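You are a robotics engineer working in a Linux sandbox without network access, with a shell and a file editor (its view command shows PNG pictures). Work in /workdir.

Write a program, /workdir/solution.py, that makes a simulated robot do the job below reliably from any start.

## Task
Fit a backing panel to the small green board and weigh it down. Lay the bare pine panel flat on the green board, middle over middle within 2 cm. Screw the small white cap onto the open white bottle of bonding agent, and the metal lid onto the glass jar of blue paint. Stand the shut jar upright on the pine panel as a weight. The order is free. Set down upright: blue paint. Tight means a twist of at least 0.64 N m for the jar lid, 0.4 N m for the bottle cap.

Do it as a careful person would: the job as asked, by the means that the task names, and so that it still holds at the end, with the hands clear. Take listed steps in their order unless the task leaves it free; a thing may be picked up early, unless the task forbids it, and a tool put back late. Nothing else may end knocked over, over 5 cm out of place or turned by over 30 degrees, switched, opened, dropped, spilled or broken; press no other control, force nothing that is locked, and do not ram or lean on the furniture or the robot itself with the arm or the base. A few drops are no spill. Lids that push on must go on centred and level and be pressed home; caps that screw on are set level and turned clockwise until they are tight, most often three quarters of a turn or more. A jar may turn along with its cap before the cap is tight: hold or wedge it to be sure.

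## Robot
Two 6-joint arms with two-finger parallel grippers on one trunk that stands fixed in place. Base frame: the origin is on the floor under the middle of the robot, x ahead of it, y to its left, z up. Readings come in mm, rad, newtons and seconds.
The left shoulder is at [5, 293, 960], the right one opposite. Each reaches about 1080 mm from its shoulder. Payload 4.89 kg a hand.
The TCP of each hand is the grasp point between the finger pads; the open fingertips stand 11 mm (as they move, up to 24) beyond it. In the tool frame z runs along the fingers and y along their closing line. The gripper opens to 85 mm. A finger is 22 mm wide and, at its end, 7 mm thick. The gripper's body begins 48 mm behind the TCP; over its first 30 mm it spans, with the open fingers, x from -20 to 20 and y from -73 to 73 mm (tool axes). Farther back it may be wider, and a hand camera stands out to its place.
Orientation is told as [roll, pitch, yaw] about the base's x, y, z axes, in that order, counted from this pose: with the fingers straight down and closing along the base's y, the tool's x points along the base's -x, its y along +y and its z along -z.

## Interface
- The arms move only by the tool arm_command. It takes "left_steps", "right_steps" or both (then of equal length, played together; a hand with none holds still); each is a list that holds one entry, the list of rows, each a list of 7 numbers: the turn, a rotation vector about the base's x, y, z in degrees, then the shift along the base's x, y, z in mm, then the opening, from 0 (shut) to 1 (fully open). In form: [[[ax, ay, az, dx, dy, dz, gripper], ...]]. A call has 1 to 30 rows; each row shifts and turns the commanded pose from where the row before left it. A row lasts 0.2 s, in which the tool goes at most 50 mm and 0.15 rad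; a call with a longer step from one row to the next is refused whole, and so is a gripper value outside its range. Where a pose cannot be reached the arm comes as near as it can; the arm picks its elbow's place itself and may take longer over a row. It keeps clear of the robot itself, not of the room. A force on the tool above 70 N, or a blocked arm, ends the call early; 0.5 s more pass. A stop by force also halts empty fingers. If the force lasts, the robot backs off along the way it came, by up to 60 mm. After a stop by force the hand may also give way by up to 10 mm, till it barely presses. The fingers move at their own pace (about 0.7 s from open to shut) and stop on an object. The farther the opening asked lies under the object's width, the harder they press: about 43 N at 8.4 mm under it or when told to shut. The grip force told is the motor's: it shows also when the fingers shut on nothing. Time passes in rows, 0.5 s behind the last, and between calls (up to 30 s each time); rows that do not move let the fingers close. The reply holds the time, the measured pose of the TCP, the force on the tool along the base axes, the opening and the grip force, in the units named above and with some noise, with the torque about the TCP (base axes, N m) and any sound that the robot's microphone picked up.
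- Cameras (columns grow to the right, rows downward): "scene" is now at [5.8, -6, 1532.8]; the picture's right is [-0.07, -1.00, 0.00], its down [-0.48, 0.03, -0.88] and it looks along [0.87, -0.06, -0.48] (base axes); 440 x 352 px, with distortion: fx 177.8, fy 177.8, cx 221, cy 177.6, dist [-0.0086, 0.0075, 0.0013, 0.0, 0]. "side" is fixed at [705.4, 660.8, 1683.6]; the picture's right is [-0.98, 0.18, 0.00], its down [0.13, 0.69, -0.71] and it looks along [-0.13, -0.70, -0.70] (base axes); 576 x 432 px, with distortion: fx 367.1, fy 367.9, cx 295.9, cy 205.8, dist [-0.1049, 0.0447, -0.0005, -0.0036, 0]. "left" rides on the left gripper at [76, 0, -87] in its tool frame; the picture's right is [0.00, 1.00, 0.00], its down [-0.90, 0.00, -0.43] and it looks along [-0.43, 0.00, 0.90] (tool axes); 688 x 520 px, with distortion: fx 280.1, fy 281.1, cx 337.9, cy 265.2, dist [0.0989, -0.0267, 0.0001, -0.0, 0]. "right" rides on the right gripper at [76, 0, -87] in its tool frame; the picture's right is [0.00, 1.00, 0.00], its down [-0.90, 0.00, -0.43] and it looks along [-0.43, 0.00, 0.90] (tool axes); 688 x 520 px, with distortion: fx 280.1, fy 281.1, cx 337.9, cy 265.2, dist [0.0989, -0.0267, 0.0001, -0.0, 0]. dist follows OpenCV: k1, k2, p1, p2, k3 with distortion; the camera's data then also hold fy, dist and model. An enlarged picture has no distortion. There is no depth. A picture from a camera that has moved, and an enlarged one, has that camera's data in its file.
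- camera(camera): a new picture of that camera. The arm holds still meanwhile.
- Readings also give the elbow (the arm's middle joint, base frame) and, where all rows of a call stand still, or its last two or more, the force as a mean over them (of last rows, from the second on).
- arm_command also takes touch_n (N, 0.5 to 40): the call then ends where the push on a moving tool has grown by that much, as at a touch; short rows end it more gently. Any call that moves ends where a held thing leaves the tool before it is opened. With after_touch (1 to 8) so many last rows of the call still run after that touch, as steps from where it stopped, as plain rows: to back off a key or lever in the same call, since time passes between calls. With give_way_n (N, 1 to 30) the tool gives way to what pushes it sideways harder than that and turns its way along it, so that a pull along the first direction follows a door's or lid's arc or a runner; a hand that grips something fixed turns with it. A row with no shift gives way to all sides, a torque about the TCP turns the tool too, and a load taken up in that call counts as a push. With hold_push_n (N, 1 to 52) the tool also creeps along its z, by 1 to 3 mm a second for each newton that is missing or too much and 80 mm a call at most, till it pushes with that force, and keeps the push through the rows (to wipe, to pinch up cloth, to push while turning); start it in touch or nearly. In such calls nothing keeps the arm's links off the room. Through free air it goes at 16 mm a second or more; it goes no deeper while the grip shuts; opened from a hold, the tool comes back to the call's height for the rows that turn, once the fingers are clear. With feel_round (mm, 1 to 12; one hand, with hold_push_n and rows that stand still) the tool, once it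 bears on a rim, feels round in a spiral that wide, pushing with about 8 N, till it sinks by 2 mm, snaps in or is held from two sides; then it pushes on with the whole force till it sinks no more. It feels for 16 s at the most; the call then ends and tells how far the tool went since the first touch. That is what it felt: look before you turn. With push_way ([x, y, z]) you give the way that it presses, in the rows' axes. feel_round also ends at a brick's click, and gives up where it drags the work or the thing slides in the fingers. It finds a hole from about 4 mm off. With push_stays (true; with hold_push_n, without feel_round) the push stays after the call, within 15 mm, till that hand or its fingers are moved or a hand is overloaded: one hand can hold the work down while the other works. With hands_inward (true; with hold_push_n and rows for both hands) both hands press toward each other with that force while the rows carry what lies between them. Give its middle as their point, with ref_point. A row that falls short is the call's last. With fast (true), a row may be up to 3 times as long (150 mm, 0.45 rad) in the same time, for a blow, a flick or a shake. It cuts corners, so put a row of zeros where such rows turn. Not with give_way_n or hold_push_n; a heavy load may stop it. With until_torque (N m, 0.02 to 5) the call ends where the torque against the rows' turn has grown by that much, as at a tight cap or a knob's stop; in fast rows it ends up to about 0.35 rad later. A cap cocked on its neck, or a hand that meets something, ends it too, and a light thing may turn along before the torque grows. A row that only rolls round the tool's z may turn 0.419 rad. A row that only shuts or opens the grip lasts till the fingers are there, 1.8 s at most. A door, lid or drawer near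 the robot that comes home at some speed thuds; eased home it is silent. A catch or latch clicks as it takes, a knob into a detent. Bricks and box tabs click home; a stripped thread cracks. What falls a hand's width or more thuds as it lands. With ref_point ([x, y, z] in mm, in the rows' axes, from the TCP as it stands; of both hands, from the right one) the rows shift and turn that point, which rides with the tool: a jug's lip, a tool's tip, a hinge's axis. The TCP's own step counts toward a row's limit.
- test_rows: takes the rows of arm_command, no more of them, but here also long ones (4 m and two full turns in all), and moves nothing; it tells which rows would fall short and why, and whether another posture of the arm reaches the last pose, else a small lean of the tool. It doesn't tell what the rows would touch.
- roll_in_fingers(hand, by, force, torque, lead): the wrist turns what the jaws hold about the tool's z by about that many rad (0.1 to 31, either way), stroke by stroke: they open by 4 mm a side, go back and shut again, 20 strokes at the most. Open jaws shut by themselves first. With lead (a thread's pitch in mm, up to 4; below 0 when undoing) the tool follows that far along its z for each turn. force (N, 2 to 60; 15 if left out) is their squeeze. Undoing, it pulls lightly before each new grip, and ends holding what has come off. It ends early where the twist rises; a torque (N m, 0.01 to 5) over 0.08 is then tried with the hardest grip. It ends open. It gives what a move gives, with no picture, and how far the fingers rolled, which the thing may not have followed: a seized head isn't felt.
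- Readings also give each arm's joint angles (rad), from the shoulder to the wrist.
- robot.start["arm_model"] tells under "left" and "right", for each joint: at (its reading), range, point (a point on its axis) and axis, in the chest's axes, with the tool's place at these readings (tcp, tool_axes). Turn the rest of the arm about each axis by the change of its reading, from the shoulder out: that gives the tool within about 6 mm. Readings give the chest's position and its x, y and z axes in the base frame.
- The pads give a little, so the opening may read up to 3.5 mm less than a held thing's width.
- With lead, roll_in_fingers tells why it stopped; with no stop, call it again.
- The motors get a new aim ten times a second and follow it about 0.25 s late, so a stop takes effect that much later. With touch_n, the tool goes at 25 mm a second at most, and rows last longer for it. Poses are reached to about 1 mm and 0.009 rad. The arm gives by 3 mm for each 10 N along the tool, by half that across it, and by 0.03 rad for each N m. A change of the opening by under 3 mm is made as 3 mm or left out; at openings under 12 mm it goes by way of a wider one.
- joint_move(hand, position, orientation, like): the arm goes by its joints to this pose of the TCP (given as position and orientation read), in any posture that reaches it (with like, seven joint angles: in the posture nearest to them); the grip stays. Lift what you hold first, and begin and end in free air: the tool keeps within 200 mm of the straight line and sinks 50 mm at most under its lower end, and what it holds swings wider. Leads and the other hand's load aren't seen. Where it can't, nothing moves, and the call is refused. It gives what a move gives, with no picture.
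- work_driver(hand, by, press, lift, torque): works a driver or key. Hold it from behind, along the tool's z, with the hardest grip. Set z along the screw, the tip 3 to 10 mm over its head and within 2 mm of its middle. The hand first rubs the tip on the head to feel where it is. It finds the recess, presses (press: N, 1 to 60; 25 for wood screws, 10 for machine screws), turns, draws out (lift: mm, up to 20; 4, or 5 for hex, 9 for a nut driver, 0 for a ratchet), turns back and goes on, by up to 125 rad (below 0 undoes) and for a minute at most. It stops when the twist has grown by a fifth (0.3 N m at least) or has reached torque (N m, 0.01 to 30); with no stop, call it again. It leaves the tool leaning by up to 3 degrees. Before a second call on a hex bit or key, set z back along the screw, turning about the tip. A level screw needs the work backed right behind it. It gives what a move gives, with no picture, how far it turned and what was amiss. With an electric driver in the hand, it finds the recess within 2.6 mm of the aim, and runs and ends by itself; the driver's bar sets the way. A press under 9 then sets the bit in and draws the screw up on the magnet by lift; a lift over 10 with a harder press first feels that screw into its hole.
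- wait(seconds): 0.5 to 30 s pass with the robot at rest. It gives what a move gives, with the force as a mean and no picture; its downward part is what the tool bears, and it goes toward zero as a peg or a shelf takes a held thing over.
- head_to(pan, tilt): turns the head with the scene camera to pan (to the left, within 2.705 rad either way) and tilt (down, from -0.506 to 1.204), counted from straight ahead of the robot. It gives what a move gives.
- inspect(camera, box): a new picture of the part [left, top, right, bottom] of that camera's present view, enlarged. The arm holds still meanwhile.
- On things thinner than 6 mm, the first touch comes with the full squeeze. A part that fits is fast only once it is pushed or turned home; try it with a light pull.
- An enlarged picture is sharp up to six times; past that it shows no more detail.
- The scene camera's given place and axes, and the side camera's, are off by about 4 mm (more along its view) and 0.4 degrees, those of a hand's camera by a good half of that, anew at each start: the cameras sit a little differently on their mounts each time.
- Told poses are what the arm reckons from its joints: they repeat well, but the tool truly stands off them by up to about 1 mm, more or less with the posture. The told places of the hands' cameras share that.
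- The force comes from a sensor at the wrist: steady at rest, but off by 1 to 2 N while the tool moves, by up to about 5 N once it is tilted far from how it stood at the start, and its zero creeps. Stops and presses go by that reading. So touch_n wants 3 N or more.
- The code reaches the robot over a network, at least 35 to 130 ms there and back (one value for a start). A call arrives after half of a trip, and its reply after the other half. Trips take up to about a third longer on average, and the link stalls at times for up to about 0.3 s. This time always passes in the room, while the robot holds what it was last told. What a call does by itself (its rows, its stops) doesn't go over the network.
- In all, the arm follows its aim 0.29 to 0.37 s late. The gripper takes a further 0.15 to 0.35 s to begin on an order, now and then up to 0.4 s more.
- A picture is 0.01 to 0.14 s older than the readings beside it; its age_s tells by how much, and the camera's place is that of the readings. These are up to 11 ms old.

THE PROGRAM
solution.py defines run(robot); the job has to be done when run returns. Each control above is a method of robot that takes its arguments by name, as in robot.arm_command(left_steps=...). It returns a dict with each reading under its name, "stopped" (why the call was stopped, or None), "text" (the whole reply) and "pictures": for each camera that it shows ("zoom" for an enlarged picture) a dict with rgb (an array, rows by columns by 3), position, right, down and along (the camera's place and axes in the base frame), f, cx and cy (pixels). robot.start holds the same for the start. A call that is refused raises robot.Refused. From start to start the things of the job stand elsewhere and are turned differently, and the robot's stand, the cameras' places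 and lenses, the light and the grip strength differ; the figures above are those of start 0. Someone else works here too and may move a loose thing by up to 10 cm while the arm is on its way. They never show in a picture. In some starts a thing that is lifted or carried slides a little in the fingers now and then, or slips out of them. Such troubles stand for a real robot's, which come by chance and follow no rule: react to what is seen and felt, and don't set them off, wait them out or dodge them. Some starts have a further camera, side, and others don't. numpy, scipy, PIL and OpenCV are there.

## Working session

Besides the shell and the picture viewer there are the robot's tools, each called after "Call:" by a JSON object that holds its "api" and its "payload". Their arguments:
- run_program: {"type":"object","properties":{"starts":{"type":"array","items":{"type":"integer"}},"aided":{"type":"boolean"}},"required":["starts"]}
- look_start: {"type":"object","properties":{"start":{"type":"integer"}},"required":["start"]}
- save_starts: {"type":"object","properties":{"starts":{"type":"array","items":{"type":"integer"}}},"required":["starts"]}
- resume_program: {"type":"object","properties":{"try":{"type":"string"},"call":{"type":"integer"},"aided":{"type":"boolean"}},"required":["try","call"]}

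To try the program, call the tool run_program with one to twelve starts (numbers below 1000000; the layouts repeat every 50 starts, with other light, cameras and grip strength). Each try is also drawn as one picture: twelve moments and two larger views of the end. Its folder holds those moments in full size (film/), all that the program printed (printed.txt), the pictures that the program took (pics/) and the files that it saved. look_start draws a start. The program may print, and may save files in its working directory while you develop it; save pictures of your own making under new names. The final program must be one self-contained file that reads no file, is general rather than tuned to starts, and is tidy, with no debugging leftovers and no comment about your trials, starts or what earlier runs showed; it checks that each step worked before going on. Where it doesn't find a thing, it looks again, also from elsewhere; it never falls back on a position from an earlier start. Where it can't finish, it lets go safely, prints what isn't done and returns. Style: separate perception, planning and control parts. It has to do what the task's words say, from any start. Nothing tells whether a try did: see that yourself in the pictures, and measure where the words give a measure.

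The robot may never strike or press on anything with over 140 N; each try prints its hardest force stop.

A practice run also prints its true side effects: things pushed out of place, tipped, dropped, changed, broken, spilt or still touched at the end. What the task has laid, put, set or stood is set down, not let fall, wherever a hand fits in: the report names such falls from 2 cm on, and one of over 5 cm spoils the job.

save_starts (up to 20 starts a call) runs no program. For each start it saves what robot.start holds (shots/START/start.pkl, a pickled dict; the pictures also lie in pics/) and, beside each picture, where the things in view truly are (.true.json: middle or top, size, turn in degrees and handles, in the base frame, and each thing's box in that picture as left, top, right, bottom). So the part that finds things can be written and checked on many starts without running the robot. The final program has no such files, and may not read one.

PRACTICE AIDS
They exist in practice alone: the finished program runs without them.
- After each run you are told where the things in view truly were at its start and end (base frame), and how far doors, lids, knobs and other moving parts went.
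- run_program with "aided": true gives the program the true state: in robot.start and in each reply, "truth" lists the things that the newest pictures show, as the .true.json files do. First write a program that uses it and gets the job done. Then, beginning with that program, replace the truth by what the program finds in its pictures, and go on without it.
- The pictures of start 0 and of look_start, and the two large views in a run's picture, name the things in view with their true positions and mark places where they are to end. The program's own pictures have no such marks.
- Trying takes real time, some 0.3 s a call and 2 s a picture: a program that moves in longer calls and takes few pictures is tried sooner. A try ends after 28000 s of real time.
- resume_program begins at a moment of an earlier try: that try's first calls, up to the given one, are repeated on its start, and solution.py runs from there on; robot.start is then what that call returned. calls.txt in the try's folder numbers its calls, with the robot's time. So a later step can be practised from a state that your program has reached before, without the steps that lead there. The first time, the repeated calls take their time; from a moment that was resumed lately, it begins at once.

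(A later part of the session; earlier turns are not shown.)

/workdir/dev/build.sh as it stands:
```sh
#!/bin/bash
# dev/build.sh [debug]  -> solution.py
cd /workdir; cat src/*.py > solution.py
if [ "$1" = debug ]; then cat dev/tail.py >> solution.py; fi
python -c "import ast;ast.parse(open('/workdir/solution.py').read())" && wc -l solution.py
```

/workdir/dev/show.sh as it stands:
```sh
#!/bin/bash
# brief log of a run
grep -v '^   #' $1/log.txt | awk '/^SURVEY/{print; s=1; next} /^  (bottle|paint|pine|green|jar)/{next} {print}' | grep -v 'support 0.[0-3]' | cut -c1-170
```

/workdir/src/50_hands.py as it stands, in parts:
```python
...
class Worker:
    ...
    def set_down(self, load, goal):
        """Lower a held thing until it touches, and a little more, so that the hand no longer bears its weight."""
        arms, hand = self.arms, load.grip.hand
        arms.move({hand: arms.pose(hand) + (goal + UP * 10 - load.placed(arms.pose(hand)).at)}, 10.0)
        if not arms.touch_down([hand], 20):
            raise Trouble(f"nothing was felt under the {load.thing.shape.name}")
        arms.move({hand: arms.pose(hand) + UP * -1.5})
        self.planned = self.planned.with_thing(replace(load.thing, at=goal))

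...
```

```bash
cd /workdir; cat src/20_view.py src/21_calib.py src/22_find.py src/23_room.py
```

```text
# ======================================================================================================
# Perception: pictures and their geometry
# ======================================================================================================

TOOL_FROM_CAMERA = Pose(np.array([0.0, 30.7, 111.5]), np.array([[0, 1, 0], [-0.903, 0, -0.43], [-0.43, 0, 0.903]]))


class Lens:
    """What is measured about one hand's camera: the error of its mount (shift, turn) and its tint on grey."""

    def __init__(self):
        self.error = np.zeros(6)
        self.tint = np.zeros(2)


def peak_offset(before, peak, after):
    """Where a parabola through three evenly spaced values peaks, in steps from the middle one."""
    return np.clip(0.5 * (after - before) / np.maximum(2 * peak - before - after, 1e-9), -1, 1)


def blur(image, sigma):
    return cv2.GaussianBlur(image, (0, 0), sigma)


def ramp(value, zero, one):
    return np.clip((value - zero) / (one - zero), 0, 1)


class View:
    """One picture of a hand's camera."""

    def __init__(self, picture, opening, lens):
        self.rgb = np.asarray(picture["rgb"], np.float32)
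        self.opening, self.lens = opening, lens
        axes = np.column_stack([picture["right"], picture["down"], picture["along"]])
        self.told = Pose(np.asarray(picture["position"], float), turn(turn_vector(axes)))
        self.tool = self.told.carrying(TOOL_FROM_CAMERA)
        self.focal = np.array([picture["f"], picture.get("fy", picture["f"])])
        self.centre = np.array([picture["cx"], picture["cy"]])
        self.dist = np.asarray(picture.get("dist", np.zeros(5)), float)
        self.clear = np.ones(self.rgb.shape[:2], np.float32)
        for box in hand_boxes(opening)[:11]:
            corners = np.maximum(box_corners(box + [[-2], [2]]), [-np.inf, -np.inf, -75])
            outline = cv2.convexHull(self.project(self.tool.to_base(corners)).astype(np.int32))
            cv2.fillConvexPoly(self.clear, outline, 0.0)

    @property
    def camera(self):
        return self.told.carrying(Pose(self.lens.error[:3], turn(self.lens.error[3:])))

    def project(self, points):
        local = self.camera.to_local(points)
        flat = np.clip(local[..., :2] / np.maximum(local[..., 2:], 1e-3), -1.4, 1.4)
        x, y = flat[..., 0], flat[..., 1]
        k1, k2, p1, p2, k3 = self.dist
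        r2 = x * x + y * y
        gain = 1 + r2 * (k1 + r2 * (k2 + r2 * k3))
        bent = np.stack([x * gain + 2 * p1 * x * y + p2 * (r2 + 2 * x * x),
                         y * gain + p1 * (r2 + 2 * y * y) + 2 * p2 * x * y], -1)
        return bent * self.focal + self.centre

    def on_level(self, sights, level):
        """Where lines of sight, given in the camera's axes, meet a level plane."""
        camera = self.camera
        rays = sights @ camera.axes.T
        return camera.at + rays * ((level - camera.at[2]) / rays[..., 2:])

    @staticmethod
    def sample(image, pixels):
        """Values of a picture-sized array at pixels of any shape; zero outside of the picture."""
        flat = pixels.reshape(-1, 2).astype(np.float32)
        padded = np.pad(flat, ((0, 256 - len(flat) % 256), (0, 0))).reshape(-1, 256, 2)
        values = cv2.remap(image, padded, None, cv2.INTER_LINEAR)
        return values.reshape(-1, *image.shape[2:])[:len(flat)].reshape(pixels.shape[:-1] + image.shape[2:])

    def sees(self, pixels):
        return self.sample(self.clear, pixels) > 0.99

    @cached_property
    def light(self):
        return np.log(self.rgb.mean(2) + 8)

    @cached_property
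    def hue(self):
        """Red and blue against green, as logarithms."""
        channels = np.log(blur(self.rgb, 1.0) + 8)
        return channels[..., ::2] - channels[..., 1:2]

    @cached_property
    def edge_ways(self):
        """Which way the picture's edges run: cosine and sine of twice their normal's angle, faded where weak."""
        colours = np.log(blur(self.rgb, 0.7) + 8)
        dx, dy = (cv2.Sobel(colours, -1, *order, scale=0.125) for order in ((1, 0), (0, 1)))
        xx, yy, xy = (blur((a * b).mean(2), 1.0) for a, b in ((dx, dx), (dy, dy), (dx, dy)))
        return np.dstack([xx - yy, 2 * xy]) / (xx + yy + 0.025 ** 2)[..., None]

    def runs_along(self, pixels, normals):
        """Near 1 where the picture has an edge with this normal, near 0 on random or empty ground."""
        twice = np.stack([normals[..., 0] ** 2 - normals[..., 1] ** 2, 2 * normals[..., 0] * normals[..., 1]], -1)
        return (self.sample(self.edge_ways, pixels) * twice).sum(-1)

    def across(self, points, tangents):
        """Pixels of points on edges, and the unit directions across these edges in the picture."""
        pixels = self.project(points)
        along = self.project(points + 0.5 * tangents) - pixels
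        along /= np.linalg.norm(along, axis=-1, keepdims=True) + 1e-9
        return pixels, np.stack([-along[..., 1], along[..., 0]], -1)

    def nearest_edges(self, points, tangents, reach):
        """For points on a model's edges: the strongest edge within reach (pixels), its normal and contrast."""
        pixels, normals = self.across(points, tangents)
        steps = np.arange(-reach - 1, reach + 1.01, 0.5)
        lines = pixels[:, None] + normals[:, None] * steps[:, None]
        sideways = normals[:, None, ::-1] * [1, -1]
        profile = sum(self.sample(self.rgb, lines + k * sideways) for k in (-1, 0, 1)) / 3
        slope = np.linalg.norm(profile[:, 2:] - profile[:, :-2], axis=2)
        best = 1 + (slope * (1 - 0.5 * (steps[1:-1] / (reach + 1)) ** 2))[:, 1:-1].argmax(1)
        before, peak, after = (slope[np.arange(len(best)), best + k] for k in (-1, 0, 1))
        offset = steps[1 + best] + 0.5 * peak_offset(before, peak, after)
        contrast = peak / (profile.mean((1, 2)) + 10) * (peak >= np.maximum(before, after))
        return pixels + normals * offset[:, None], normals, contrast


class Grid:
    """Square cells over the part of the counter that the arms can reach."""
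    LOW, HIGH = np.array([480.0, -640.0]), np.array([1100.0, 640.0])

    def __init__(self, cell):
        self.cell = cell
        xs, ys = (np.arange(a, b, cell) for a, b in zip(self.LOW, self.HIGH))
        self.xy = np.stack(np.meshgrid(xs, ys, indexing="ij"), -1)
        self.shape = self.xy.shape[:2]

    def points(self, level):
        return np.dstack([self.xy, np.full(self.shape, level)])

    def index(self, xy):
        cells = np.rint((np.asarray(xy)[..., :2] - self.LOW) / self.cell).astype(int)
        return tuple(np.moveaxis(np.clip(cells, 0, np.array(self.shape) - 1), -1, 0))


# ======================================================================================================
# Perception: the counter's grain gives its height, the cameras' errors and the places where it is bare
# ======================================================================================================

GRAIN_GRID = Grid(1.5)
WORKTOP_HEIGHT = 910.0


def grain(view, level):
    """The fine pattern of the picture, laid out on a level plane, and where the view shows that plane."""
    pixels = view.project(GRAIN_GRID.points(level))
    grey = view.sample(view.light, pixels)
    seen = cv2.erode(view.sees(pixels).astype(np.uint8), np.ones((7, 7))) > 0
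    return np.clip(blur(grey, 0.8) - blur(grey, 2.5), -0.04, 0.04) * seen, seen


def grain_matches(views, level):
    """Lines of sight to the same patches of counter: (first view, second view, sights in each)."""
    half, search = 18, 12
    laid = [grain(view, level) for view in views]
    rows, columns = GRAIN_GRID.shape
    matches = []
    for a, b in itertools.combinations(range(len(views)), 2):
        shared = cv2.erode((laid[a][1] & laid[b][1]).astype(np.uint8), np.ones((2 * half, 2 * half)))
        wide = np.pad(laid[b][0], search)
        pairs = []
        for i, j in itertools.product(range(half, rows - half, 30), range(half, columns - half, 30)):
            if not shared[i, j]:
                continue
            fit = cv2.matchTemplate(wide[i - half:i + half + 2 * search, j - half:j + half + 2 * search],
                                    laid[a][0][i - half:i + half, j - half:j + half], cv2.TM_CCOEFF_NORMED)
            di, dj = np.unravel_index(fit.argmax(), fit.shape)
            if fit[di, dj] > 0.45 and 0 < di < 2 * search and 0 < dj < 2 * search:
                shift = np.array([di + peak_offset(*fit[di - 1:di + 2, dj]), dj + peak_offset(*fit[di, dj - 1:dj + 2])])
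                here = GRAIN_GRID.xy[i, j]
                pairs.append([[*here, level], [*(here + (shift - search) * GRAIN_GRID.cell), level]])
        if len(pairs) >= 4:
            pairs = np.array(pairs)
            matches.append((views[a], views[b],
                            views[a].camera.to_local(pairs[:, 0]), views[b].camera.to_local(pairs[:, 1])))
    return matches


def pad_edges(view):
    """Points and tangents of the finger pads' edges that stand dark against the scene."""
    tip = finger_reach(view.opening)
    points, tangents = [], []
    for y in (view.opening / 2, -view.opening / 2):
        points += [(x, y, tip) for x in np.linspace(-8, 7, 8)] + [(-11, y, tip - z) for z in np.linspace(4, 33, 12)]
        tangents += [(1, 0, 0)] * 8 + [(0, 0, 1)] * 12
    return view.tool.to_base(points), np.array(tangents) @ view.tool.axes.T


def calibrate(views, lenses):
    """Set the lenses so that all views agree on the counter and on their own fingers; return the counter's level."""
    matches = grain_matches(views, WORKTOP_HEIGHT)
    if sum(len(match[2]) for match in matches) < 60:
        raise Trouble("the cameras' pictures do not agree on the counter")
    pads = [pad_edges(view) for view in views]

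    def errors(values):
        for lens, own in zip(lenses, values[1:].reshape(-1, 6)):
            lens.error = own / [1, 1, 1, 500, 500, 500]
        level = WORKTOP_HEIGHT + values[0]
        on_counter = [(a.on_level(sight_a, level) - b.on_level(sight_b, level))[:, :2].ravel() / 1.5
                      for a, b, sight_a, sight_b in matches]
        on_pads = [((view.project(points) - found) * normals).sum(1) * (contrast > 0.15) / 0.3
                   for view, (points, _), (found, normals, contrast) in zip(views, pads, marks)]
        return np.concatenate(on_counter + on_pads + [values[1:] / 2])

    values = np.zeros(1 + 6 * len(lenses))
    for reach in (14, 5, 2.5):
        marks = [view.nearest_edges(*pad, reach) for view, pad in zip(views, pads)]
        values = optimize.least_squares(errors, values, loss="soft_l1").x
        errors(values)
    level = WORKTOP_HEIGHT + values[0]
    for lens in lenses:
        hues = [view.sample(view.hue, view.project(view.on_level(sights, level)))
                for a, b, *both in matches for view, sights in zip((a, b), both) if view.lens is lens]
        lens.tint = np.median(np.concatenate(hues), 0)
    return level


# ======================================================================================================
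# Perception: finding things, first roughly by their colour, then exactly by their edges
# ======================================================================================================

SEARCH_GRID = Grid(3.0)
SURE = 0.44


def likeness(view, hue, spread):
    return np.exp(-0.5 * (((view.hue - view.lens.tint - hue) / spread) ** 2).sum(2)).astype(np.float32)


def whiteness(view):
    around = cv2.medianBlur(cv2.resize((view.light * 40).astype(np.uint8), None, fx=0.125, fy=0.125), 21)
    brighter = view.light - cv2.resize(around, view.light.shape[::-1]) / np.float32(40)
    return ramp(brighter, 0.05, 0.4) * likeness(view, (-0.015, 0.03), 0.08)


def smoothness(view):
    detail = blur(np.abs(blur(view.light, 0.7) - blur(view.light, 2.0)), 1.5)
    return ramp(detail / np.median(detail[view.clear > 0]), 0.8, 0.35) * likeness(view, (0, -0.04), 0.08)


def bottle_colours(view):
    label = np.maximum(likeness(view, (-0.04, 0.06), 0.03), likeness(view, (-0.17, 0.06), 0.05))
    return 0.7 * label + 0.3 * whiteness(view)


# For each thing: what tells it from its surroundings, and the heights at which to look for that.
CUES = {
    PANEL: (lambda view: likeness(view, (0.15, -0.30), 0.08), (19,)),
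    BOARD: (lambda view: likeness(view, (-0.13, -0.21), 0.06), (19,)),
    JAR: (lambda view: likeness(view, (-0.32, 0.17), 0.12), (5, 35, 65)),
    SHUT_JAR: (smoothness, (106,)),
    BOTTLE: (bottle_colours, (5, 50, 95)),
    SHUT_BOTTLE: (bottle_colours, (5, 50, 95)),
    CAP: (whiteness, (16,)),
    LID: (smoothness, (15,)),
}


def outline_distances(shape, yaw):
    """Distances from the shape's outline on a patch of the search grid around it."""
    span = np.arange(-int(shape.radius / 3) - 5, int(shape.radius / 3) + 6) * SEARCH_GRID.cell
    return Thing(shape, np.zeros(3), yaw).beside(np.stack(np.meshgrid(span, span, 0.0, indexing="ij"), -1)[:, :, 0])


class Sight:
    """Some views, and the solids that may hide things in them."""

    def __init__(self, views, solids=()):
        self.views, self.solids = list(views), list(solids)

    def cue_maps(self, cue, heights):
        """For each view and height: the cue on the search grid, and where it shows past hands and solids."""
        for view in self.views:
            values, shown = cue(view), view.clear.copy()
            for solid in self.solids:
                cv2.fillConvexPoly(shown, cv2.convexHull(view.project(solid.skin()).astype(np.int32)), 0.0)
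            shown = cv2.erode(shown, np.ones((5, 5)))
            for height in heights:
                pixels = view.project(SEARCH_GRID.points(height))
                yield view.sample(values, pixels), view.sample(shown, pixels) > 0.99

    def rough_places(self, shape, foot):
        """The places where the shape's cue best fills its outline and not its surroundings: (score, thing)."""
        cue, heights = CUES[shape]
        values, shows = map(np.array, zip(*self.cue_maps(cue, foot + np.array(heights))))
        mean, seen = (values * shows).sum(0) / np.maximum(shows.sum(0), 1), shows.any(0).astype(float)

        def average(stencil):
            kernel = stencil / stencil.sum()
            return cv2.filter2D(mean, -1, kernel) / np.maximum(cv2.filter2D(seen, -1, kernel), 0.6)

        distances = [outline_distances(shape, yaw) for yaw in shape.yaws]
        scores = np.array([average(gap < -2) - average((gap > 2) & (gap < 14)) for gap in distances])
        best = scores.max(0)
        peaks = np.argwhere((best == ndimage.maximum_filter(best, 9)) & (best > 0.12))
        return [(best[i, j], Thing(shape, np.append(SEARCH_GRID.xy[i, j], foot), shape.yaws[scores[:, i, j].argmax()]))
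                for i, j in peaks]

    def edges(self, thing):
        """For each view, the thing's edge points that it shows: (view, points, tangents)."""
        for view in self.views:
            eye = view.camera.at
            points, tangents = thing.edges(eye)
            seen = view.sees(view.project(points))
            way = points + (eye - points) * np.linspace(0.02, 0.6, 20)[:, None, None]
            for solid in self.solids:
                seen &= solid.distance(way).min(0) > -2
            if seen.sum() >= 8:
                yield view, points[seen], tangents[seen]

    def snap(self, thing, span):
        """Slide the thing on its level, by span at the most, to where its edges best meet those of the pictures."""
        steps = np.linspace(-span, span, 25)
        shifts = np.stack(np.meshgrid(steps, steps, 0.0), -1).reshape(-1, 3)
        best = (0.0, thing)
        for spin in np.radians([-4, -2, 0, 2, 4]) if isinstance(thing.shape, Board) else [0.0]:
            trial = replace(thing, yaw=thing.yaw + spin)
            score = np.zeros(len(shifts))
            for view, points, tangents in self.edges(trial):
                normals = view.across(points, tangents)[1]
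                score += view.runs_along(view.project(points + shifts[:, None]), normals).sum(1)
            if score.max() > best[0]:
                best = (score.max(), replace(trial, at=trial.at + shifts[score.argmax()]))
        return best[1]

    def fit(self, thing, may_rise):
        """Least-squares fit of the thing's place and turn to the nearest edges in the pictures."""
        def moved(step):
            spin = step[3] / 80 * isinstance(thing.shape, Board)
            return Thing(thing.shape, thing.at + step[:3] * [1, 1, may_rise], wrap(thing.yaw + spin, math.pi))

        def errors(step):
            pose = moved(step).pose
            across = [((view.project(pose.to_base(points)) - found) * normals).sum(1) * ramp(contrast, 0.05, 0.2) / 0.5
                      for view, points, found, normals, contrast in marks]
            return np.concatenate(across + [step / [5, 5, 3, 5]])

        step = np.zeros(4)
        for reach in (3.5, 2.0):
            marks = [(view, moved(step).pose.to_local(points), *view.nearest_edges(points, tangents, reach))
                     for view, points, tangents in self.edges(moved(step))]
            step = optimize.least_squares(errors, step, loss="soft_l1").x
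        return moved(step)

    def support(self, thing):
        """How well the pictures show the thing's edges where it is held to be: about 0 by chance, 1 at best."""
        shown = [view.runs_along(*view.across(points, tangents)) for view, points, tangents in self.edges(thing)]
        wanted = 0.5 * len(thing.edges(self.views[0].camera.at)[0])
        return sum(map(np.sum, shown)) / max(sum(map(len, shown)), wanted)

    def track(self, thing, span=12.0, rises=(0.0,)):
        """The thing as it shows near its expected place, and its support."""
        snapped = max((self.snap(replace(thing, at=thing.at + UP * rise), span) for rise in rises), key=self.support)
        fitted = self.fit(snapped, may_rise=len(rises) > 1)
        return fitted, self.support(fitted)

    def search(self, shape, feet, rises=(0.0,)):
        """The shape where it shows best, standing at one of these heights, or None where nothing is like it."""
        rough = [place for foot in feet for place in self.rough_places(shape, foot)]
        rough.sort(key=lambda place: -place[0])
        tracked = [(*self.track(thing, rises=rises), colour) for colour, thing in rough[:4] if colour > 0.5 * rough[0][0]]
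        found = [(support + 0.5 * colour, thing) for thing, support, colour in tracked if support > SURE]
        return max(found, key=lambda each: each[0])[1] if found else None

    def best(self, things):
        """The candidate that shows best, or None where none shows well enough."""
        best = max(filter(None, things), key=self.support, default=None)
        return best if best and self.support(best) > SURE else None

    def locate(self, thing):
        """The thing near its expected place, or elsewhere on the same level if it shows better there, or None."""
        return self.best([self.track(thing)[0], self.search(thing.shape, [thing.at[2]])])

    def board_under(self, panel, level):
        """The board that the panel lies on, by how much of its green top shows; with none, it is right underneath."""
        green, shows = map(np.array, zip(*self.cue_maps(CUES[BOARD][0], [level + BOARD.height])))
        evidence = ((green * shows).max(0) - 0.3) * shows.any(0)
        spins = np.radians(np.arange(-90, 90, 3))
        scores = np.array([cv2.filter2D(evidence, -1, 1.0 * (outline_distances(BOARD, panel.yaw + spin) < 0))
                           - 20 * abs(spin) for spin in spins])
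        scores -= 0.5 * np.linalg.norm(SEARCH_GRID.xy - panel.at[:2], axis=2)
        k, i, j = np.unravel_index(scores.argmax(), scores.shape)
        return Thing(BOARD, np.append(SEARCH_GRID.xy[i, j], level), wrap(panel.yaw + spins[k], math.pi))


def find_thing(views, level, shape, expected, others):
    """A thing on the counter, on one of the others, or where it is expected; None where it does not show."""
    sight, panel = Sight(views, others.values()), others.get(PANEL.name)
    if shape is BOARD and panel and abs(panel.at[2] - level - BOARD.height) < 5:
        return sight.board_under(panel, level)
    feet = {PANEL: (0, BOARD.height, 75), SHUT_JAR: (0, BOARD.height + PANEL.height)}.get(shape, (0,))
    rises = (-6, -3, 0, 3, 6) if shape is PANEL else (0,)
    thing = sight.best([sight.search(shape, level + np.array(feet), rises),
                        expected and sight.track(replace(expected, shape=shape), rises=rises)[0]])
    if thing is None and shape in CLOSURE.values():
        tops = [Thing(shape, other.at + UP * (other.shape.height - 9 * isinstance(other.shape, Round)))
                for other in others.values() if isinstance(other.shape, Board) or CLOSURE.get(other.shape.name) is shape]
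        thing = Sight(views).best([Sight(views).track(top, span=20, rises=(-3, 0, 4, 9))[0] for top in tops]
                                  + [sight.search(shape, [top.at[2]]) for top in tops])
    return thing


def find_things(views, level, shapes, expected):
    """The things of these shapes that the views show, by name. Tall ones come first, as they hide parts of others."""
    things = {}
    for shape in shapes:
        thing = find_thing(views, level, shape, expected.get(shape.name), things)
        if thing:
            things[shape.name] = thing
    return things


# ======================================================================================================
# Perception: the counter's front edge and whatever else stands on the counter
# ======================================================================================================

ROOM_GRID = Grid(5.0)


def covered_counter(views, level, things):
    """For each view a map of the counter: -1 where it shows bare, 1 where something unknown covers it, else 0."""
    laid = [grain(view, level) for view in views]
    for view, (_, seen) in zip(views, laid):
        hidden = np.zeros(GRAIN_GRID.shape, np.uint8)
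        for thing in things:
            shadow = view.on_level(view.camera.to_local(thing.skin()), level)
            cells = (shadow[:, 1::-1] - GRAIN_GRID.LOW[::-1]) / GRAIN_GRID.cell
            cv2.fillConvexPoly(hidden, cv2.convexHull(cells.astype(np.int32)), 1)
        seen &= cv2.dilate(hidden, np.ones((15, 15))) == 0
    power = [blur(fine * fine, 5) + 0.003 ** 2 for fine, _ in laid]
    agreement = np.full((len(views), *GRAIN_GRID.shape), -np.inf, np.float32)
    for a, b in itertools.combinations(range(len(views)), 2):
        alike = blur(laid[a][0] * laid[b][0], 5) / np.sqrt(power[a] * power[b])
        alike[~(laid[a][1] & laid[b][1])] = -np.inf
        agreement[[a, b]] = np.maximum(agreement[[a, b]], alike)
    bare = [cv2.morphologyEx((own > 0.5).astype(np.uint8), cv2.MORPH_OPEN, np.ones((15, 15))) > 0 for own in agreement]
    return np.where(bare, -1, np.isfinite(agreement)).astype(np.int8)


def front_edge(cover):
    """The x at which the bare counter begins."""
    share = (cover < 0).any(0)[:, 200:-200].mean(1)
    return GRAIN_GRID.xy[np.argmax(share > 0.4), 0, 0]


def clutter_heights(views, cover, level, edge):
    """How high each cell may be filled: space counts as empty once bare counter is seen through it."""
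    heights = np.zeros(ROOM_GRID.shape)
    filled = ROOM_GRID.xy[..., 0] > edge + 25
    for height in np.arange(5, 200, 10):
        points = ROOM_GRID.points(level + height)
        votes = np.array([own[GRAIN_GRID.index(view.on_level(view.camera.to_local(points), level))]
                          for view, own in zip(views, cover)])
        filled &= (votes >= 0).all(0) & ((votes > 0).sum(0) >= 2)
        heights[filled] = height + 5
    return ndimage.grey_closing(ndimage.grey_opening(heights, size=(4, 4)), size=(5, 5))
```

```bash
cd /workdir; sed -i 's/arms.move({hand: arms.pose(hand) + UP \* -1.5})/arms.move({hand: arms.pose(hand) + UP * -4})/' src/50_hands.py; grep -n "UP \* -4" src/50_hands.py; dev/build.sh debug; cat dev/p3.py
```

```text
169:        arms.move({hand: arms.pose(hand) + UP * -4})
1891 solution.py
from p1 import *
from functools import partial
def tr(sc,h,g,op):
    gap,w=S.plan_transit(sc,h,S.HOME[h],g,op); d=max(a.gap(b)[0] for a,b in zip(w,w[1:])); a=max(a.gap(b)[1] for a,b in zip(w,w[1:])); assert d<49 and a<.149
    return f'gap{gap:.0f} n{len(w)}'
for f in SURV:
    sc=scene_of(f); t=time.time(); o=[]
    for P in (S.plan_laying,partial(S.plan_shutting,shape=S.JAR,closure=S.LID),partial(S.plan_shutting,shape=S.BOTTLE,closure=S.CAP)):
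        try:
            p=P(sc)
            if isinstance(p,S.Carry): o.append(f'carry {gs(p.grip)} {p.goal} '+tr(sc,p.grip.hand,p.grip.pose+p.grip.back,p.grip.opening))
            elif isinstance(p,S.Laying):
                r=S.panel_route(sc,p,sc[S.PANEL].pose,S.laid_on(sc[S.BOARD]).pose)
                o.append('lay '+str([tr(sc,h,g,85) for h,g in p.goals(sc[S.PANEL].pose+S.UP*90,8).items()])+str([int(x.at[2]-910) for x in r[::5]]))
            else: o.append('shut '+tr(sc,'right',p.hold.pose+p.hold.back,85))
        except S.NoWay as e: o.append(str(e))
    print(f[-18:-11],round(time.time()-t,1),*o,sep=' | ')
```

Call:
{"api": "run_program", "payload": {"starts": [102,105,109,114], "aided": true}}

```text
start 102: the program ran to its end; ended at 509 s after 232 calls; force stops 0; side effects: none; picture: runs/017_start102/film.png
truly, at the start (base frame, mm): pine sample board middle [670.0, -200.0, 994.0], turned 180.0 degrees; green sample board middle [629.0, 314.0, 919.0], turned -172.0 degrees; spare bonding agent bottle middle [746.0, 146.0, 976.0], turned 164.0 degrees; blue paint jar middle [879.0, 48.0, 961.0], turned 77.0 degrees; bottle cap middle [650.0, 0.0, 918.0], turned 180.0 degrees; wax polish tin middle [670.0, -200.0, 945.0], turned 180.0 degrees
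truly, at the end (base frame, mm): pine sample board middle [628.0, 313.0, 938.0], turned -172.0 degrees; green sample board middle [629.0, 314.0, 919.0], turned -172.0 degrees; spare bonding agent bottle middle [744.0, 146.0, 976.0], turned 165.0 degrees; blue paint jar middle [631.0, 315.0, 999.0], turned 75.0 degrees; jar lid middle [631.0, 315.0, 1047.0], turned -86.0 degrees; sponge middle [658.0, 470.0, 926.0]; wax polish tin lid middle [670.0, -200.0, 983.0], turned 180.0 degrees
truly, parts that move: desk fan vanes turns from 0 (shut) to 180 (open) degrees: 0 at the start, 0 to 0 on the way, 0 at the end; desk fan speed dial turns from 0 (shut) to 120 (open) degrees: 0 at the start, 0 to 0 on the way, 0 at the end; top right counter drawer slides from 0 (shut) to 475 (open) mm: 0 at the start, 0 to 0 on the way, 0 at the end; cleaner spray bottle trigger turns from 0 (shut) to 20 (open) degrees: -0 at the start, -0 to -0 on the way, -0 at the end; second right counter drawer slides from 0 (shut) to 475 (open) mm: 0 at the start, 0 to 0 on the way, 0 at the end; left counter cupboard door turns from 0 (shut) to 94 (open) degrees: 0 at the start, 0 to 0 on the way, 0 at the end
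The job is done.
END t 509.2 cpu 58

start 105: the program ran to its end; ended at 563 s after 262 calls; force stops 0; side effects: none; picture: runs/017_start105/film.png
truly, at the start (base frame, mm): pine sample board middle [670.0, -250.0, 994.0], turned 180.0 degrees; green sample board middle [616.0, 299.0, 919.0], turned -6.0 degrees; spare bonding agent bottle middle [862.0, -312.0, 976.0], turned 177.0 degrees; blue paint jar middle [813.0, 129.0, 961.0], turned -51.0 degrees; jar lid middle [630.0, 150.0, 917.0], turned -180.0 degrees; bottle cap middle [650.0, -50.0, 918.0], turned -180.0 degrees; sponge middle [658.0, 420.0, 926.0]
truly, at the end (base frame, mm): pine sample board middle [617.0, 299.0, 938.0], turned 174.0 degrees; green sample board middle [616.0, 299.0, 919.0], turned -6.0 degrees; spare bonding agent bottle middle [862.0, -311.0, 976.0], turned 176.0 degrees; blue paint jar middle [624.0, 306.0, 999.0], turned -39.0 degrees; jar lid middle [624.0, 306.0, 1047.0], turned -79.0 degrees; sponge middle [658.0, 422.0, 926.0]; wax polish tin lid middle [670.0, -250.0, 983.0], turned 180.0 degrees; wax polish tin middle [670.0, -250.0, 945.0], turned 180.0 degrees
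truly, parts that move: desk fan vanes turns from 0 (shut) to 180 (open) degrees: 0 at the start, 0 to 0 on the way, 0 at the end; desk fan speed dial turns from 0 (shut) to 120 (open) degrees: 0 at the start, 0 to 0 on the way, 0 at the end; cleaner spray bottle trigger turns from 0 (shut) to 20 (open) degrees: -0 at the start, -0 to -0 on the way, -0 at the end; top right counter drawer slides from 0 (shut) to 475 (open) mm: 0 at the start, 0 to 0 on the way, 0 at the end; second right counter drawer slides from 0 (shut) to 475 (open) mm: 0 at the start, 0 to 0 on the way, 0 at the end; left counter cupboard door turns from 0 (shut) to 94 (open) degrees: 0 at the start, 0 to 0 on the way, 0 at the end
The job is done.
END t 563.0 cpu 64

start 109: the program ran to its end; ended at 577 s after 244 calls; force stops 0; side effects: none; picture: runs/017_start109/film.png
truly, at the start (base frame, mm): pine sample board middle [670.0, -250.0, 994.0], turned 180.0 degrees; green sample board middle [697.0, 280.0, 919.0], turned 10.0 degrees; spare bonding agent bottle middle [932.0, -70.0, 976.0], turned -57.0 degrees; blue paint jar middle [908.0, 51.0, 961.0], turned 130.0 degrees; jar lid middle [630.0, 150.0, 917.0], turned -180.0 degrees
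truly, at the end (base frame, mm): pine sample board middle [698.0, 280.0, 938.0], turned -170.0 degrees; green sample board middle [697.0, 280.0, 919.0], turned 10.0 degrees; spare bonding agent bottle middle [933.0, -70.0, 976.0], turned -57.0 degrees; blue paint jar middle [697.0, 280.0, 999.0], turned 126.0 degrees; jar lid middle [697.0, 280.0, 1047.0], turned -118.0 degrees; sponge middle [658.0, 420.0, 926.0]; wax polish tin lid middle [670.0, -250.0, 983.0], turned 180.0 degrees; wax polish tin middle [670.0, -250.0, 945.0], turned 180.0 degrees
truly, parts that move: desk fan vanes turns from 0 (shut) to 180 (open) degrees: 0 at the start, 0 to 0 on the way, 0 at the end; desk fan speed dial turns from 0 (shut) to 120 (open) degrees: 0 at the start, 0 to 0 on the way, 0 at the end; cleaner spray bottle trigger turns from 0 (shut) to 20 (open) degrees: -0 at the start, -0 to -0 on the way, -0 at the end; top right counter drawer slides from 0 (shut) to 475 (open) mm: 0 at the start, 0 to 0 on the way, 0 at the end; second right counter drawer slides from 0 (shut) to 475 (open) mm: 0 at the start, 0 to 0 on the way, 0 at the end; left counter cupboard door turns from 0 (shut) to 94 (open) degrees: 0 at the start, 0 to 0 on the way, 0 at the end
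The job is done.
END t 577.0 cpu 59

start 114: the program ran to its end; ended at 503 s after 238 calls; force stops 0; side effects: none; picture: runs/017_start114/film.png
truly, at the start (base frame, mm): pine sample board middle [670.0, -200.0, 994.0], turned 180.0 degrees; green sample board middle [650.0, 350.0, 919.0], turned 180.0 degrees; spare bonding agent bottle middle [730.0, 85.0, 976.0], turned -106.0 degrees; blue paint jar middle [789.0, 193.0, 961.0], turned 33.0 degrees; jar lid middle [630.0, 200.0, 917.0], turned 180.0 degrees; wax polish tin middle [670.0, -200.0, 945.0], turned 180.0 degrees; bottle cap middle [650.0, 0.0, 918.0], turned 180.0 degrees; sponge middle [658.0, 470.0, 926.0]
truly, at the end (base frame, mm): pine sample board middle [651.0, 350.0, 938.0], turned 180.0 degrees; green sample board middle [650.0, 350.0, 919.0], turned 180.0 degrees; spare bonding agent bottle middle [732.0, 85.0, 976.0], turned -105.0 degrees; blue paint jar middle [646.0, 344.0, 999.0], turned 25.0 degrees; jar lid middle [646.0, 344.0, 1047.0], turned -88.0 degrees; sponge middle [658.0, 470.0, 926.0]; wax polish tin lid middle [670.0, -200.0, 983.0], turned 180.0 degrees
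truly, parts that move: desk fan vanes turns from 0 (shut) to 180 (open) degrees: 0 at the start, 0 to 0 on the way, 0 at the end; desk fan speed dial turns from 0 (shut) to 120 (open) degrees: 0 at the start, 0 to 0 on the way, 0 at the end; top right counter drawer slides from 0 (shut) to 475 (open) mm: 0 at the start, 0 to 0 on the way, 0 at the end; cleaner spray bottle trigger turns from 0 (shut) to 20 (open) degrees: -0 at the start, -0 to -0 on the way, -0 at the end; second right counter drawer slides from 0 (shut) to 475 (open) mm: 0 at the start, 0 to 0 on the way, 0 at the end; left counter cupboard door turns from 0 (shut) to 94 (open) degrees: 0 at the start, 0 to 0 on the way, 0 at the end
The job is done.
END t 502.6 cpu 55
```

```bash
cd /workdir; for s in 102 105; do echo == $s; dev/show.sh runs/017_start$s; done
```

```text
== 102
SURVEY #9 t8 level 908.8 cpu 3.6  
STEP lay [12. 20.]
  track pine panel moved [-0.82  0.46  0.  ] support 0.74 err [-0.22 -0.69 -1.3 ] dyaw 0.4
  track pine panel moved [ 0.77 -1.72  0.  ] support 0.73 err [-0.23 -0.72 -1.3 ] dyaw 0.4
      truth: mple board [670.0, -200.0, 994.0] -> [629.0, 313.0, 997.0] tilt 1
  track green board moved [-0.51  0.11  0.  ] support 0.69 err [-0.5  -1.06 -1.16] dyaw -0.2
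  track green board moved [-1.43 -1.06  0.  ] support 0.70 err [-0.43 -1.06 -1.16] dyaw -0.1
      truth: mple board [629.0, 313.0, 997.0] -> [629.0, 314.0, 945.0] tilt 1
  under [ -1.57   1.06 -19.  ] err [-2.    0.   -1.16] dyaw -0.1
SURVEY #43 t77 level 908.8 cpu 5.3  
STEP carry paint jar [880.12  47.32 908.84] -> [610.5  -90.   908.84] left lean 30
  track paint jar moved [-0.85 -1.26  0.  ] support 0.67 err [ 0.26 -1.94 -1.16]
  track paint jar moved [-2.76  2.06  0.  ] support 0.67 err [ 0.24 -1.94 -1.16]
      truth:  paint jar [879.0, 47.0, 962.0] -> [611.0, -90.0, 973.0] tilt 0
SURVEY #66 t130 level 908.8 cpu 5.2  
STEP shut paint jar
  track paint jar moved [-1.39  0.01  0.  ] support 0.83 err [-0.1  -1.02 -1.16]
  track paint jar moved [-8.12  4.05  0.  ] support 0.83 err [-0.12 -0.95 -1.16]
  track jar lid moved [-0.42  0.54  0.  ] support 0.87 err [-0.57 -0.42 -1.16]
  track jar lid moved [-0.51 -3.43  0.  ] support 0.87 err [-0.51 -0.43 -1.16]
      truth: jar lid [630.0, 200.0, 918.0] -> [610.0, -90.0, 1049.0] tilt 0
  track jar lid moved [-0.98 -0.1   0.69] support 0.80 err [-1.26 -0.01 -1.14]
  track paint jar moved [-0.56  1.67  0.  ] support 0.75 err [-0.68  0.72 -1.16]
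  track paint jar moved [ 0.33 -3.31  0.  ] support 0.75 err [-0.67  0.69 -1.16]
      truth: jar lid [610.0, -90.0, 1049.0] -> [610.0, -89.0, 1026.0] tilt 0
  depths 9.0 -> 12.2
  torques jar lid [-0.62  0.23  0.6   0.82  0.88  0.94]
SURVEY #109 t232 level 908.8 cpu 5.1  
STEP carry paint jar [609.69 -89.38 908.84] -> [628.03 312.58 947.04] left lean 0
  track paint jar moved [-1.4   0.12  0.  ] support 0.80 err [-0.71 -0.26 -1.16]
  track paint jar moved [-3.65 -4.21  0.  ] support 0.80 err [-0.65 -0.21 -1.16]
      truth:  paint jar [609.0, -89.0, 961.0] -> [630.0, 282.0, 1011.0] tilt 0
      truth: jar lid [609.0, -89.0, 1009.0] -> [630.0, 282.0, 1058.0] tilt 0
      truth:  paint jar [630.0, 282.0, 1011.0] -> [628.0, 313.0, 1011.0] tilt 0
      truth: jar lid [630.0, 282.0, 1058.0] -> [628.0, 313.0, 1058.0] tilt 0
  track pine panel moved [-0.61  0.26  0.  ] support 0.82 err [-0.58 -1.16 -0.96] dyaw 0.4
SURVEY #135 t286 level 908.8 cpu 5.2  
STEP carry bottle [745.93 145.07 908.84] -> [610.5  135.   908.84] left lean 15
  track bottle moved [-0.47 -0.5   0.  ] support 0.90 err [-0.54 -1.44 -1.16]
  track bottle moved [1.52 1.61 0.  ] support 0.90 err [-0.48 -1.39 -1.16]
      truth: ent bottle [746.0, 146.0, 977.0] -> [612.0, 135.0, 988.0] tilt 0
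SURVEY #160 t336 level 908.8 cpu 4.7  
STEP shut bottle
  track bottle moved [-0.63 -0.26  0.  ] support 0.88 err [-0.24 -0.77 -1.16]
  track bottle moved [0.78 4.18 0.  ] support 0.88 err [-0.22 -0.82 -1.16]
  track bottle cap moved [-0.8   0.29  0.  ] support 0.87 err [-0.7  -0.63 -1.16]
  track bottle cap moved [-1.68  0.4   0.  ] support 0.87 err [-0.68 -0.6  -1.16]
      truth: bottle cap [650.0, 0.0, 918.0] -> [610.0, 136.0, 1078.0] tilt 0
  track bottle cap moved [ 0.17  0.22 -0.67] support 0.63 err [ 0.09  0.05 -1.64]
  track bottle moved [0.81 1.45 0.  ] support 0.71 err [-0.44  0.69 -1.16]
  track bottle moved [1.54 2.69 0.  ] support 0.71 err [-0.46  0.69 -1.16]
      truth: bottle cap [610.0, 136.0, 1078.0] -> [611.0, 136.0, 1056.0] tilt 1
  depths 6.9 -> 12.0
  torques bottle cap [-0.12  0.2   0.28  0.35  0.42  0.52  0.56]
SURVEY #207 t447 level 908.8 cpu 4.8  
STEP carry bottle [611.   135.82 908.84] -> [745.46 144.56 908.84] right lean 15
  track bottle moved [ 1.25 -0.42  0.  ] support 0.84 err [ 1.25 -0.61 -1.16]
  track bottle moved [3.18 1.59 0.  ] support 0.83 err [ 1.18 -0.41 -1.16]
      truth: ent bottle [611.0, 136.0, 977.0] -> [744.0, 146.0, 988.0] tilt 0
      truth: bottle cap [611.0, 136.0, 1040.0] -> [744.0, 146.0, 1051.0] tilt 0
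SURVEY #231 t501 level 908.8 cpu 5.1  
The job is done.
END t 509.2 cpu 58
== 105
SURVEY #9 t8 level 910.9 cpu 3.8  
STEP lay [20. 20.]
  track pine panel moved [-0.02 -0.21  0.  ] support 0.75 err [0.44 1.01 0.52] dyaw 0.1
  track pine panel moved [-1.63  0.98  0.  ] support 0.76 err [0.37 0.98 0.52] dyaw 0.1
      truth: mple board [671.0, -250.0, 995.0] -> [617.0, 299.0, 999.0] tilt 1
  track green board moved [0.62 0.73 0.  ] support 0.76 err [1.16 0.99 0.92] dyaw -0.1
  track green board moved [-0.98  0.77  0.  ] support 0.77 err [1.02 0.77 0.92] dyaw 0.1
      truth: mple board [617.0, 299.0, 998.0] -> [618.0, 300.0, 946.0] tilt 1
  under [  0.98  -0.77 -19.  ] err [2.   0.   0.92] dyaw 0.1
SURVEY #46 t82 level 910.9 cpu 5.5  
STEP carry paint jar [812.96 130.05 910.92] -> [610.5   30.   910.92] left lean 15
  track paint jar moved [ 1.81 -0.85  0.  ] support 0.69 err [1.78 0.2  0.92]
  track paint jar moved [-4.22  1.23  0.  ] support 0.69 err [1.78 0.23 0.92]
  track paint jar moved [-10.83   0.14   0.  ] support 0.49 err [13.17 -0.86  0.92]
      truth:  paint jar [813.0, 129.0, 962.0] -> [615.0, 31.0, 962.0] tilt 0
SURVEY #70 t132 level 910.9 cpu 5.4  
STEP carry paint jar [615.9   32.31 910.92] -> [607.5   30.   910.92] left lean 0
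  track paint jar moved [ 0.22 -1.29  0.  ] support 0.76 err [1.12 0.02 0.92]
  track paint jar moved [-13.32  13.09   0.  ] support 0.56 err [10.68 -6.91  0.92]
SURVEY #94 t183 level 910.9 cpu 5.1  
STEP shut paint jar
  track paint jar moved [-0.25 -1.26  0.  ] support 0.81 err [ 0.7  -0.11  0.92]
  track paint jar moved [-8.29  3.91  0.  ] support 0.81 err [ 0.71 -0.09  0.92]
  track paint jar moved [-13.99  11.88   0.  ] support 0.63 err [10.01 -4.12  0.92]
  track jar lid moved [-0.11 -0.67  0.  ] support 0.93 err [0.44 0.37 0.92]
  track jar lid moved [ 3.43 -1.63  0.  ] support 0.93 err [0.43 0.37 0.92]
      truth: jar lid [630.0, 150.0, 918.0] -> [606.0, 30.0, 1048.0] tilt 0
  track jar lid moved [-1.22 -0.69 -1.61] support 0.87 err [-0.14 -0.3  -0.28]
  track paint jar moved [-0.8  -0.37  0.  ] support 0.74 err [-0.09 -0.46  0.92]
  track paint jar moved [-0.07  0.47  0.  ] support 0.74 err [-0.07 -0.53  0.92]
      truth: jar lid [606.0, 30.0, 1048.0] -> [606.0, 30.0, 1028.0] tilt 0
      truth: jar lid [606.0, 30.0, 1028.0] -> [606.0, 30.0, 1012.0] tilt 0
  depths 9.9 -> 12.9
  torques jar lid [-0.58  0.24  0.68  0.78  0.87  0.94]
SURVEY #140 t290 level 910.9 cpu 4.8  
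STEP carry paint jar [607.11  30.84 910.92] -> [618.24 299.82 948.2 ] left lean 0
  track paint jar moved [-0.55 -0.56  0.  ] support 0.74 err [0.56 0.27 0.92]
  track paint jar moved [-2.44  4.28  0.  ] support 0.74 err [0.56 0.28 0.92]
      truth:  paint jar [606.0, 30.0, 962.0] -> [618.0, 300.0, 1010.0] tilt 1
      truth: jar lid [606.0, 30.0, 1009.0] -> [618.0, 300.0, 1058.0] tilt 1
  track pine panel moved [ 0.26 -0.05  0.  ] support 0.81 err [ 1.5  -0.23  0.2 ] dyaw 0.2
SURVEY #164 t339 level 910.9 cpu 4.6  
STEP carry bottle [ 862.28 -310.44  910.92] -> [ 609.   -135.    910.92] right lean 30
  track bottle moved [ 0.02 -0.34  0.  ] support 0.90 err [0.29 1.22 0.92]
  track bottle moved [1.29 2.25 0.  ] support 0.90 err [0.29 1.25 0.92]
      truth: ent bottle [862.0, -311.0, 977.0] -> [609.0, -136.0, 988.0] tilt 0
SURVEY #188 t389 level 910.9 cpu 4.4  
STEP shut bottle
  track bottle moved [-0.65 -1.26  0.  ] support 0.82 err [ 0.35 -0.44  0.92]
  track bottle moved [3.35 3.56 0.  ] support 0.82 err [ 0.35 -0.44  0.92]
  track bottle cap moved [ 0.   -1.59  0.  ] support 0.93 err [0.8  0.01 0.92]
  track bottle cap moved [-0.23 -1.    0.  ] support 0.93 err [0.77 0.   0.92]
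      truth: bottle cap [650.0, -50.0, 918.0] -> [609.0, -135.0, 1078.0] tilt 0
  track bottle cap moved [-0.07 -0.18 -0.57] support 0.62 err [ 0.61 -0.49  0.95]
  track bottle moved [ 0.77 -0.55  0.  ] support 0.72 err [0.12 0.01 0.92]
  track bottle moved [1.16 3.   0.  ] support 0.72 err [ 0.16 -0.    0.92]
      truth: bottle cap [609.0, -135.0, 1078.0] -> [610.0, -136.0, 1057.0] tilt 0
  depths 7.0 -> 12.0
  torques bottle cap [-0.21  0.25  0.35  0.41  0.5   0.54  0.58]
SURVEY #236 t502 level 910.9 cpu 4.9  
STEP carry bottle [ 610.11 -134.82  910.92] -> [ 862.29 -310.75  910.92] right lean 45
  track bottle moved [ 0.8  -0.09  0.  ] support 0.80 err [1.91 1.09 0.92]
  track bottle moved [13.36  6.41  0.  ] support 0.72 err [-1.64  0.41  0.92]
      truth: ent bottle [610.0, -135.0, 977.0] -> [861.0, -308.0, 988.0] tilt 0
      truth: bottle cap [610.0, -135.0, 1040.0] -> [861.0, -308.0, 1051.0] tilt 0
SURVEY #261 t555 level 910.9 cpu 4.7  
The job is done.
END t 563.0 cpu 64
```

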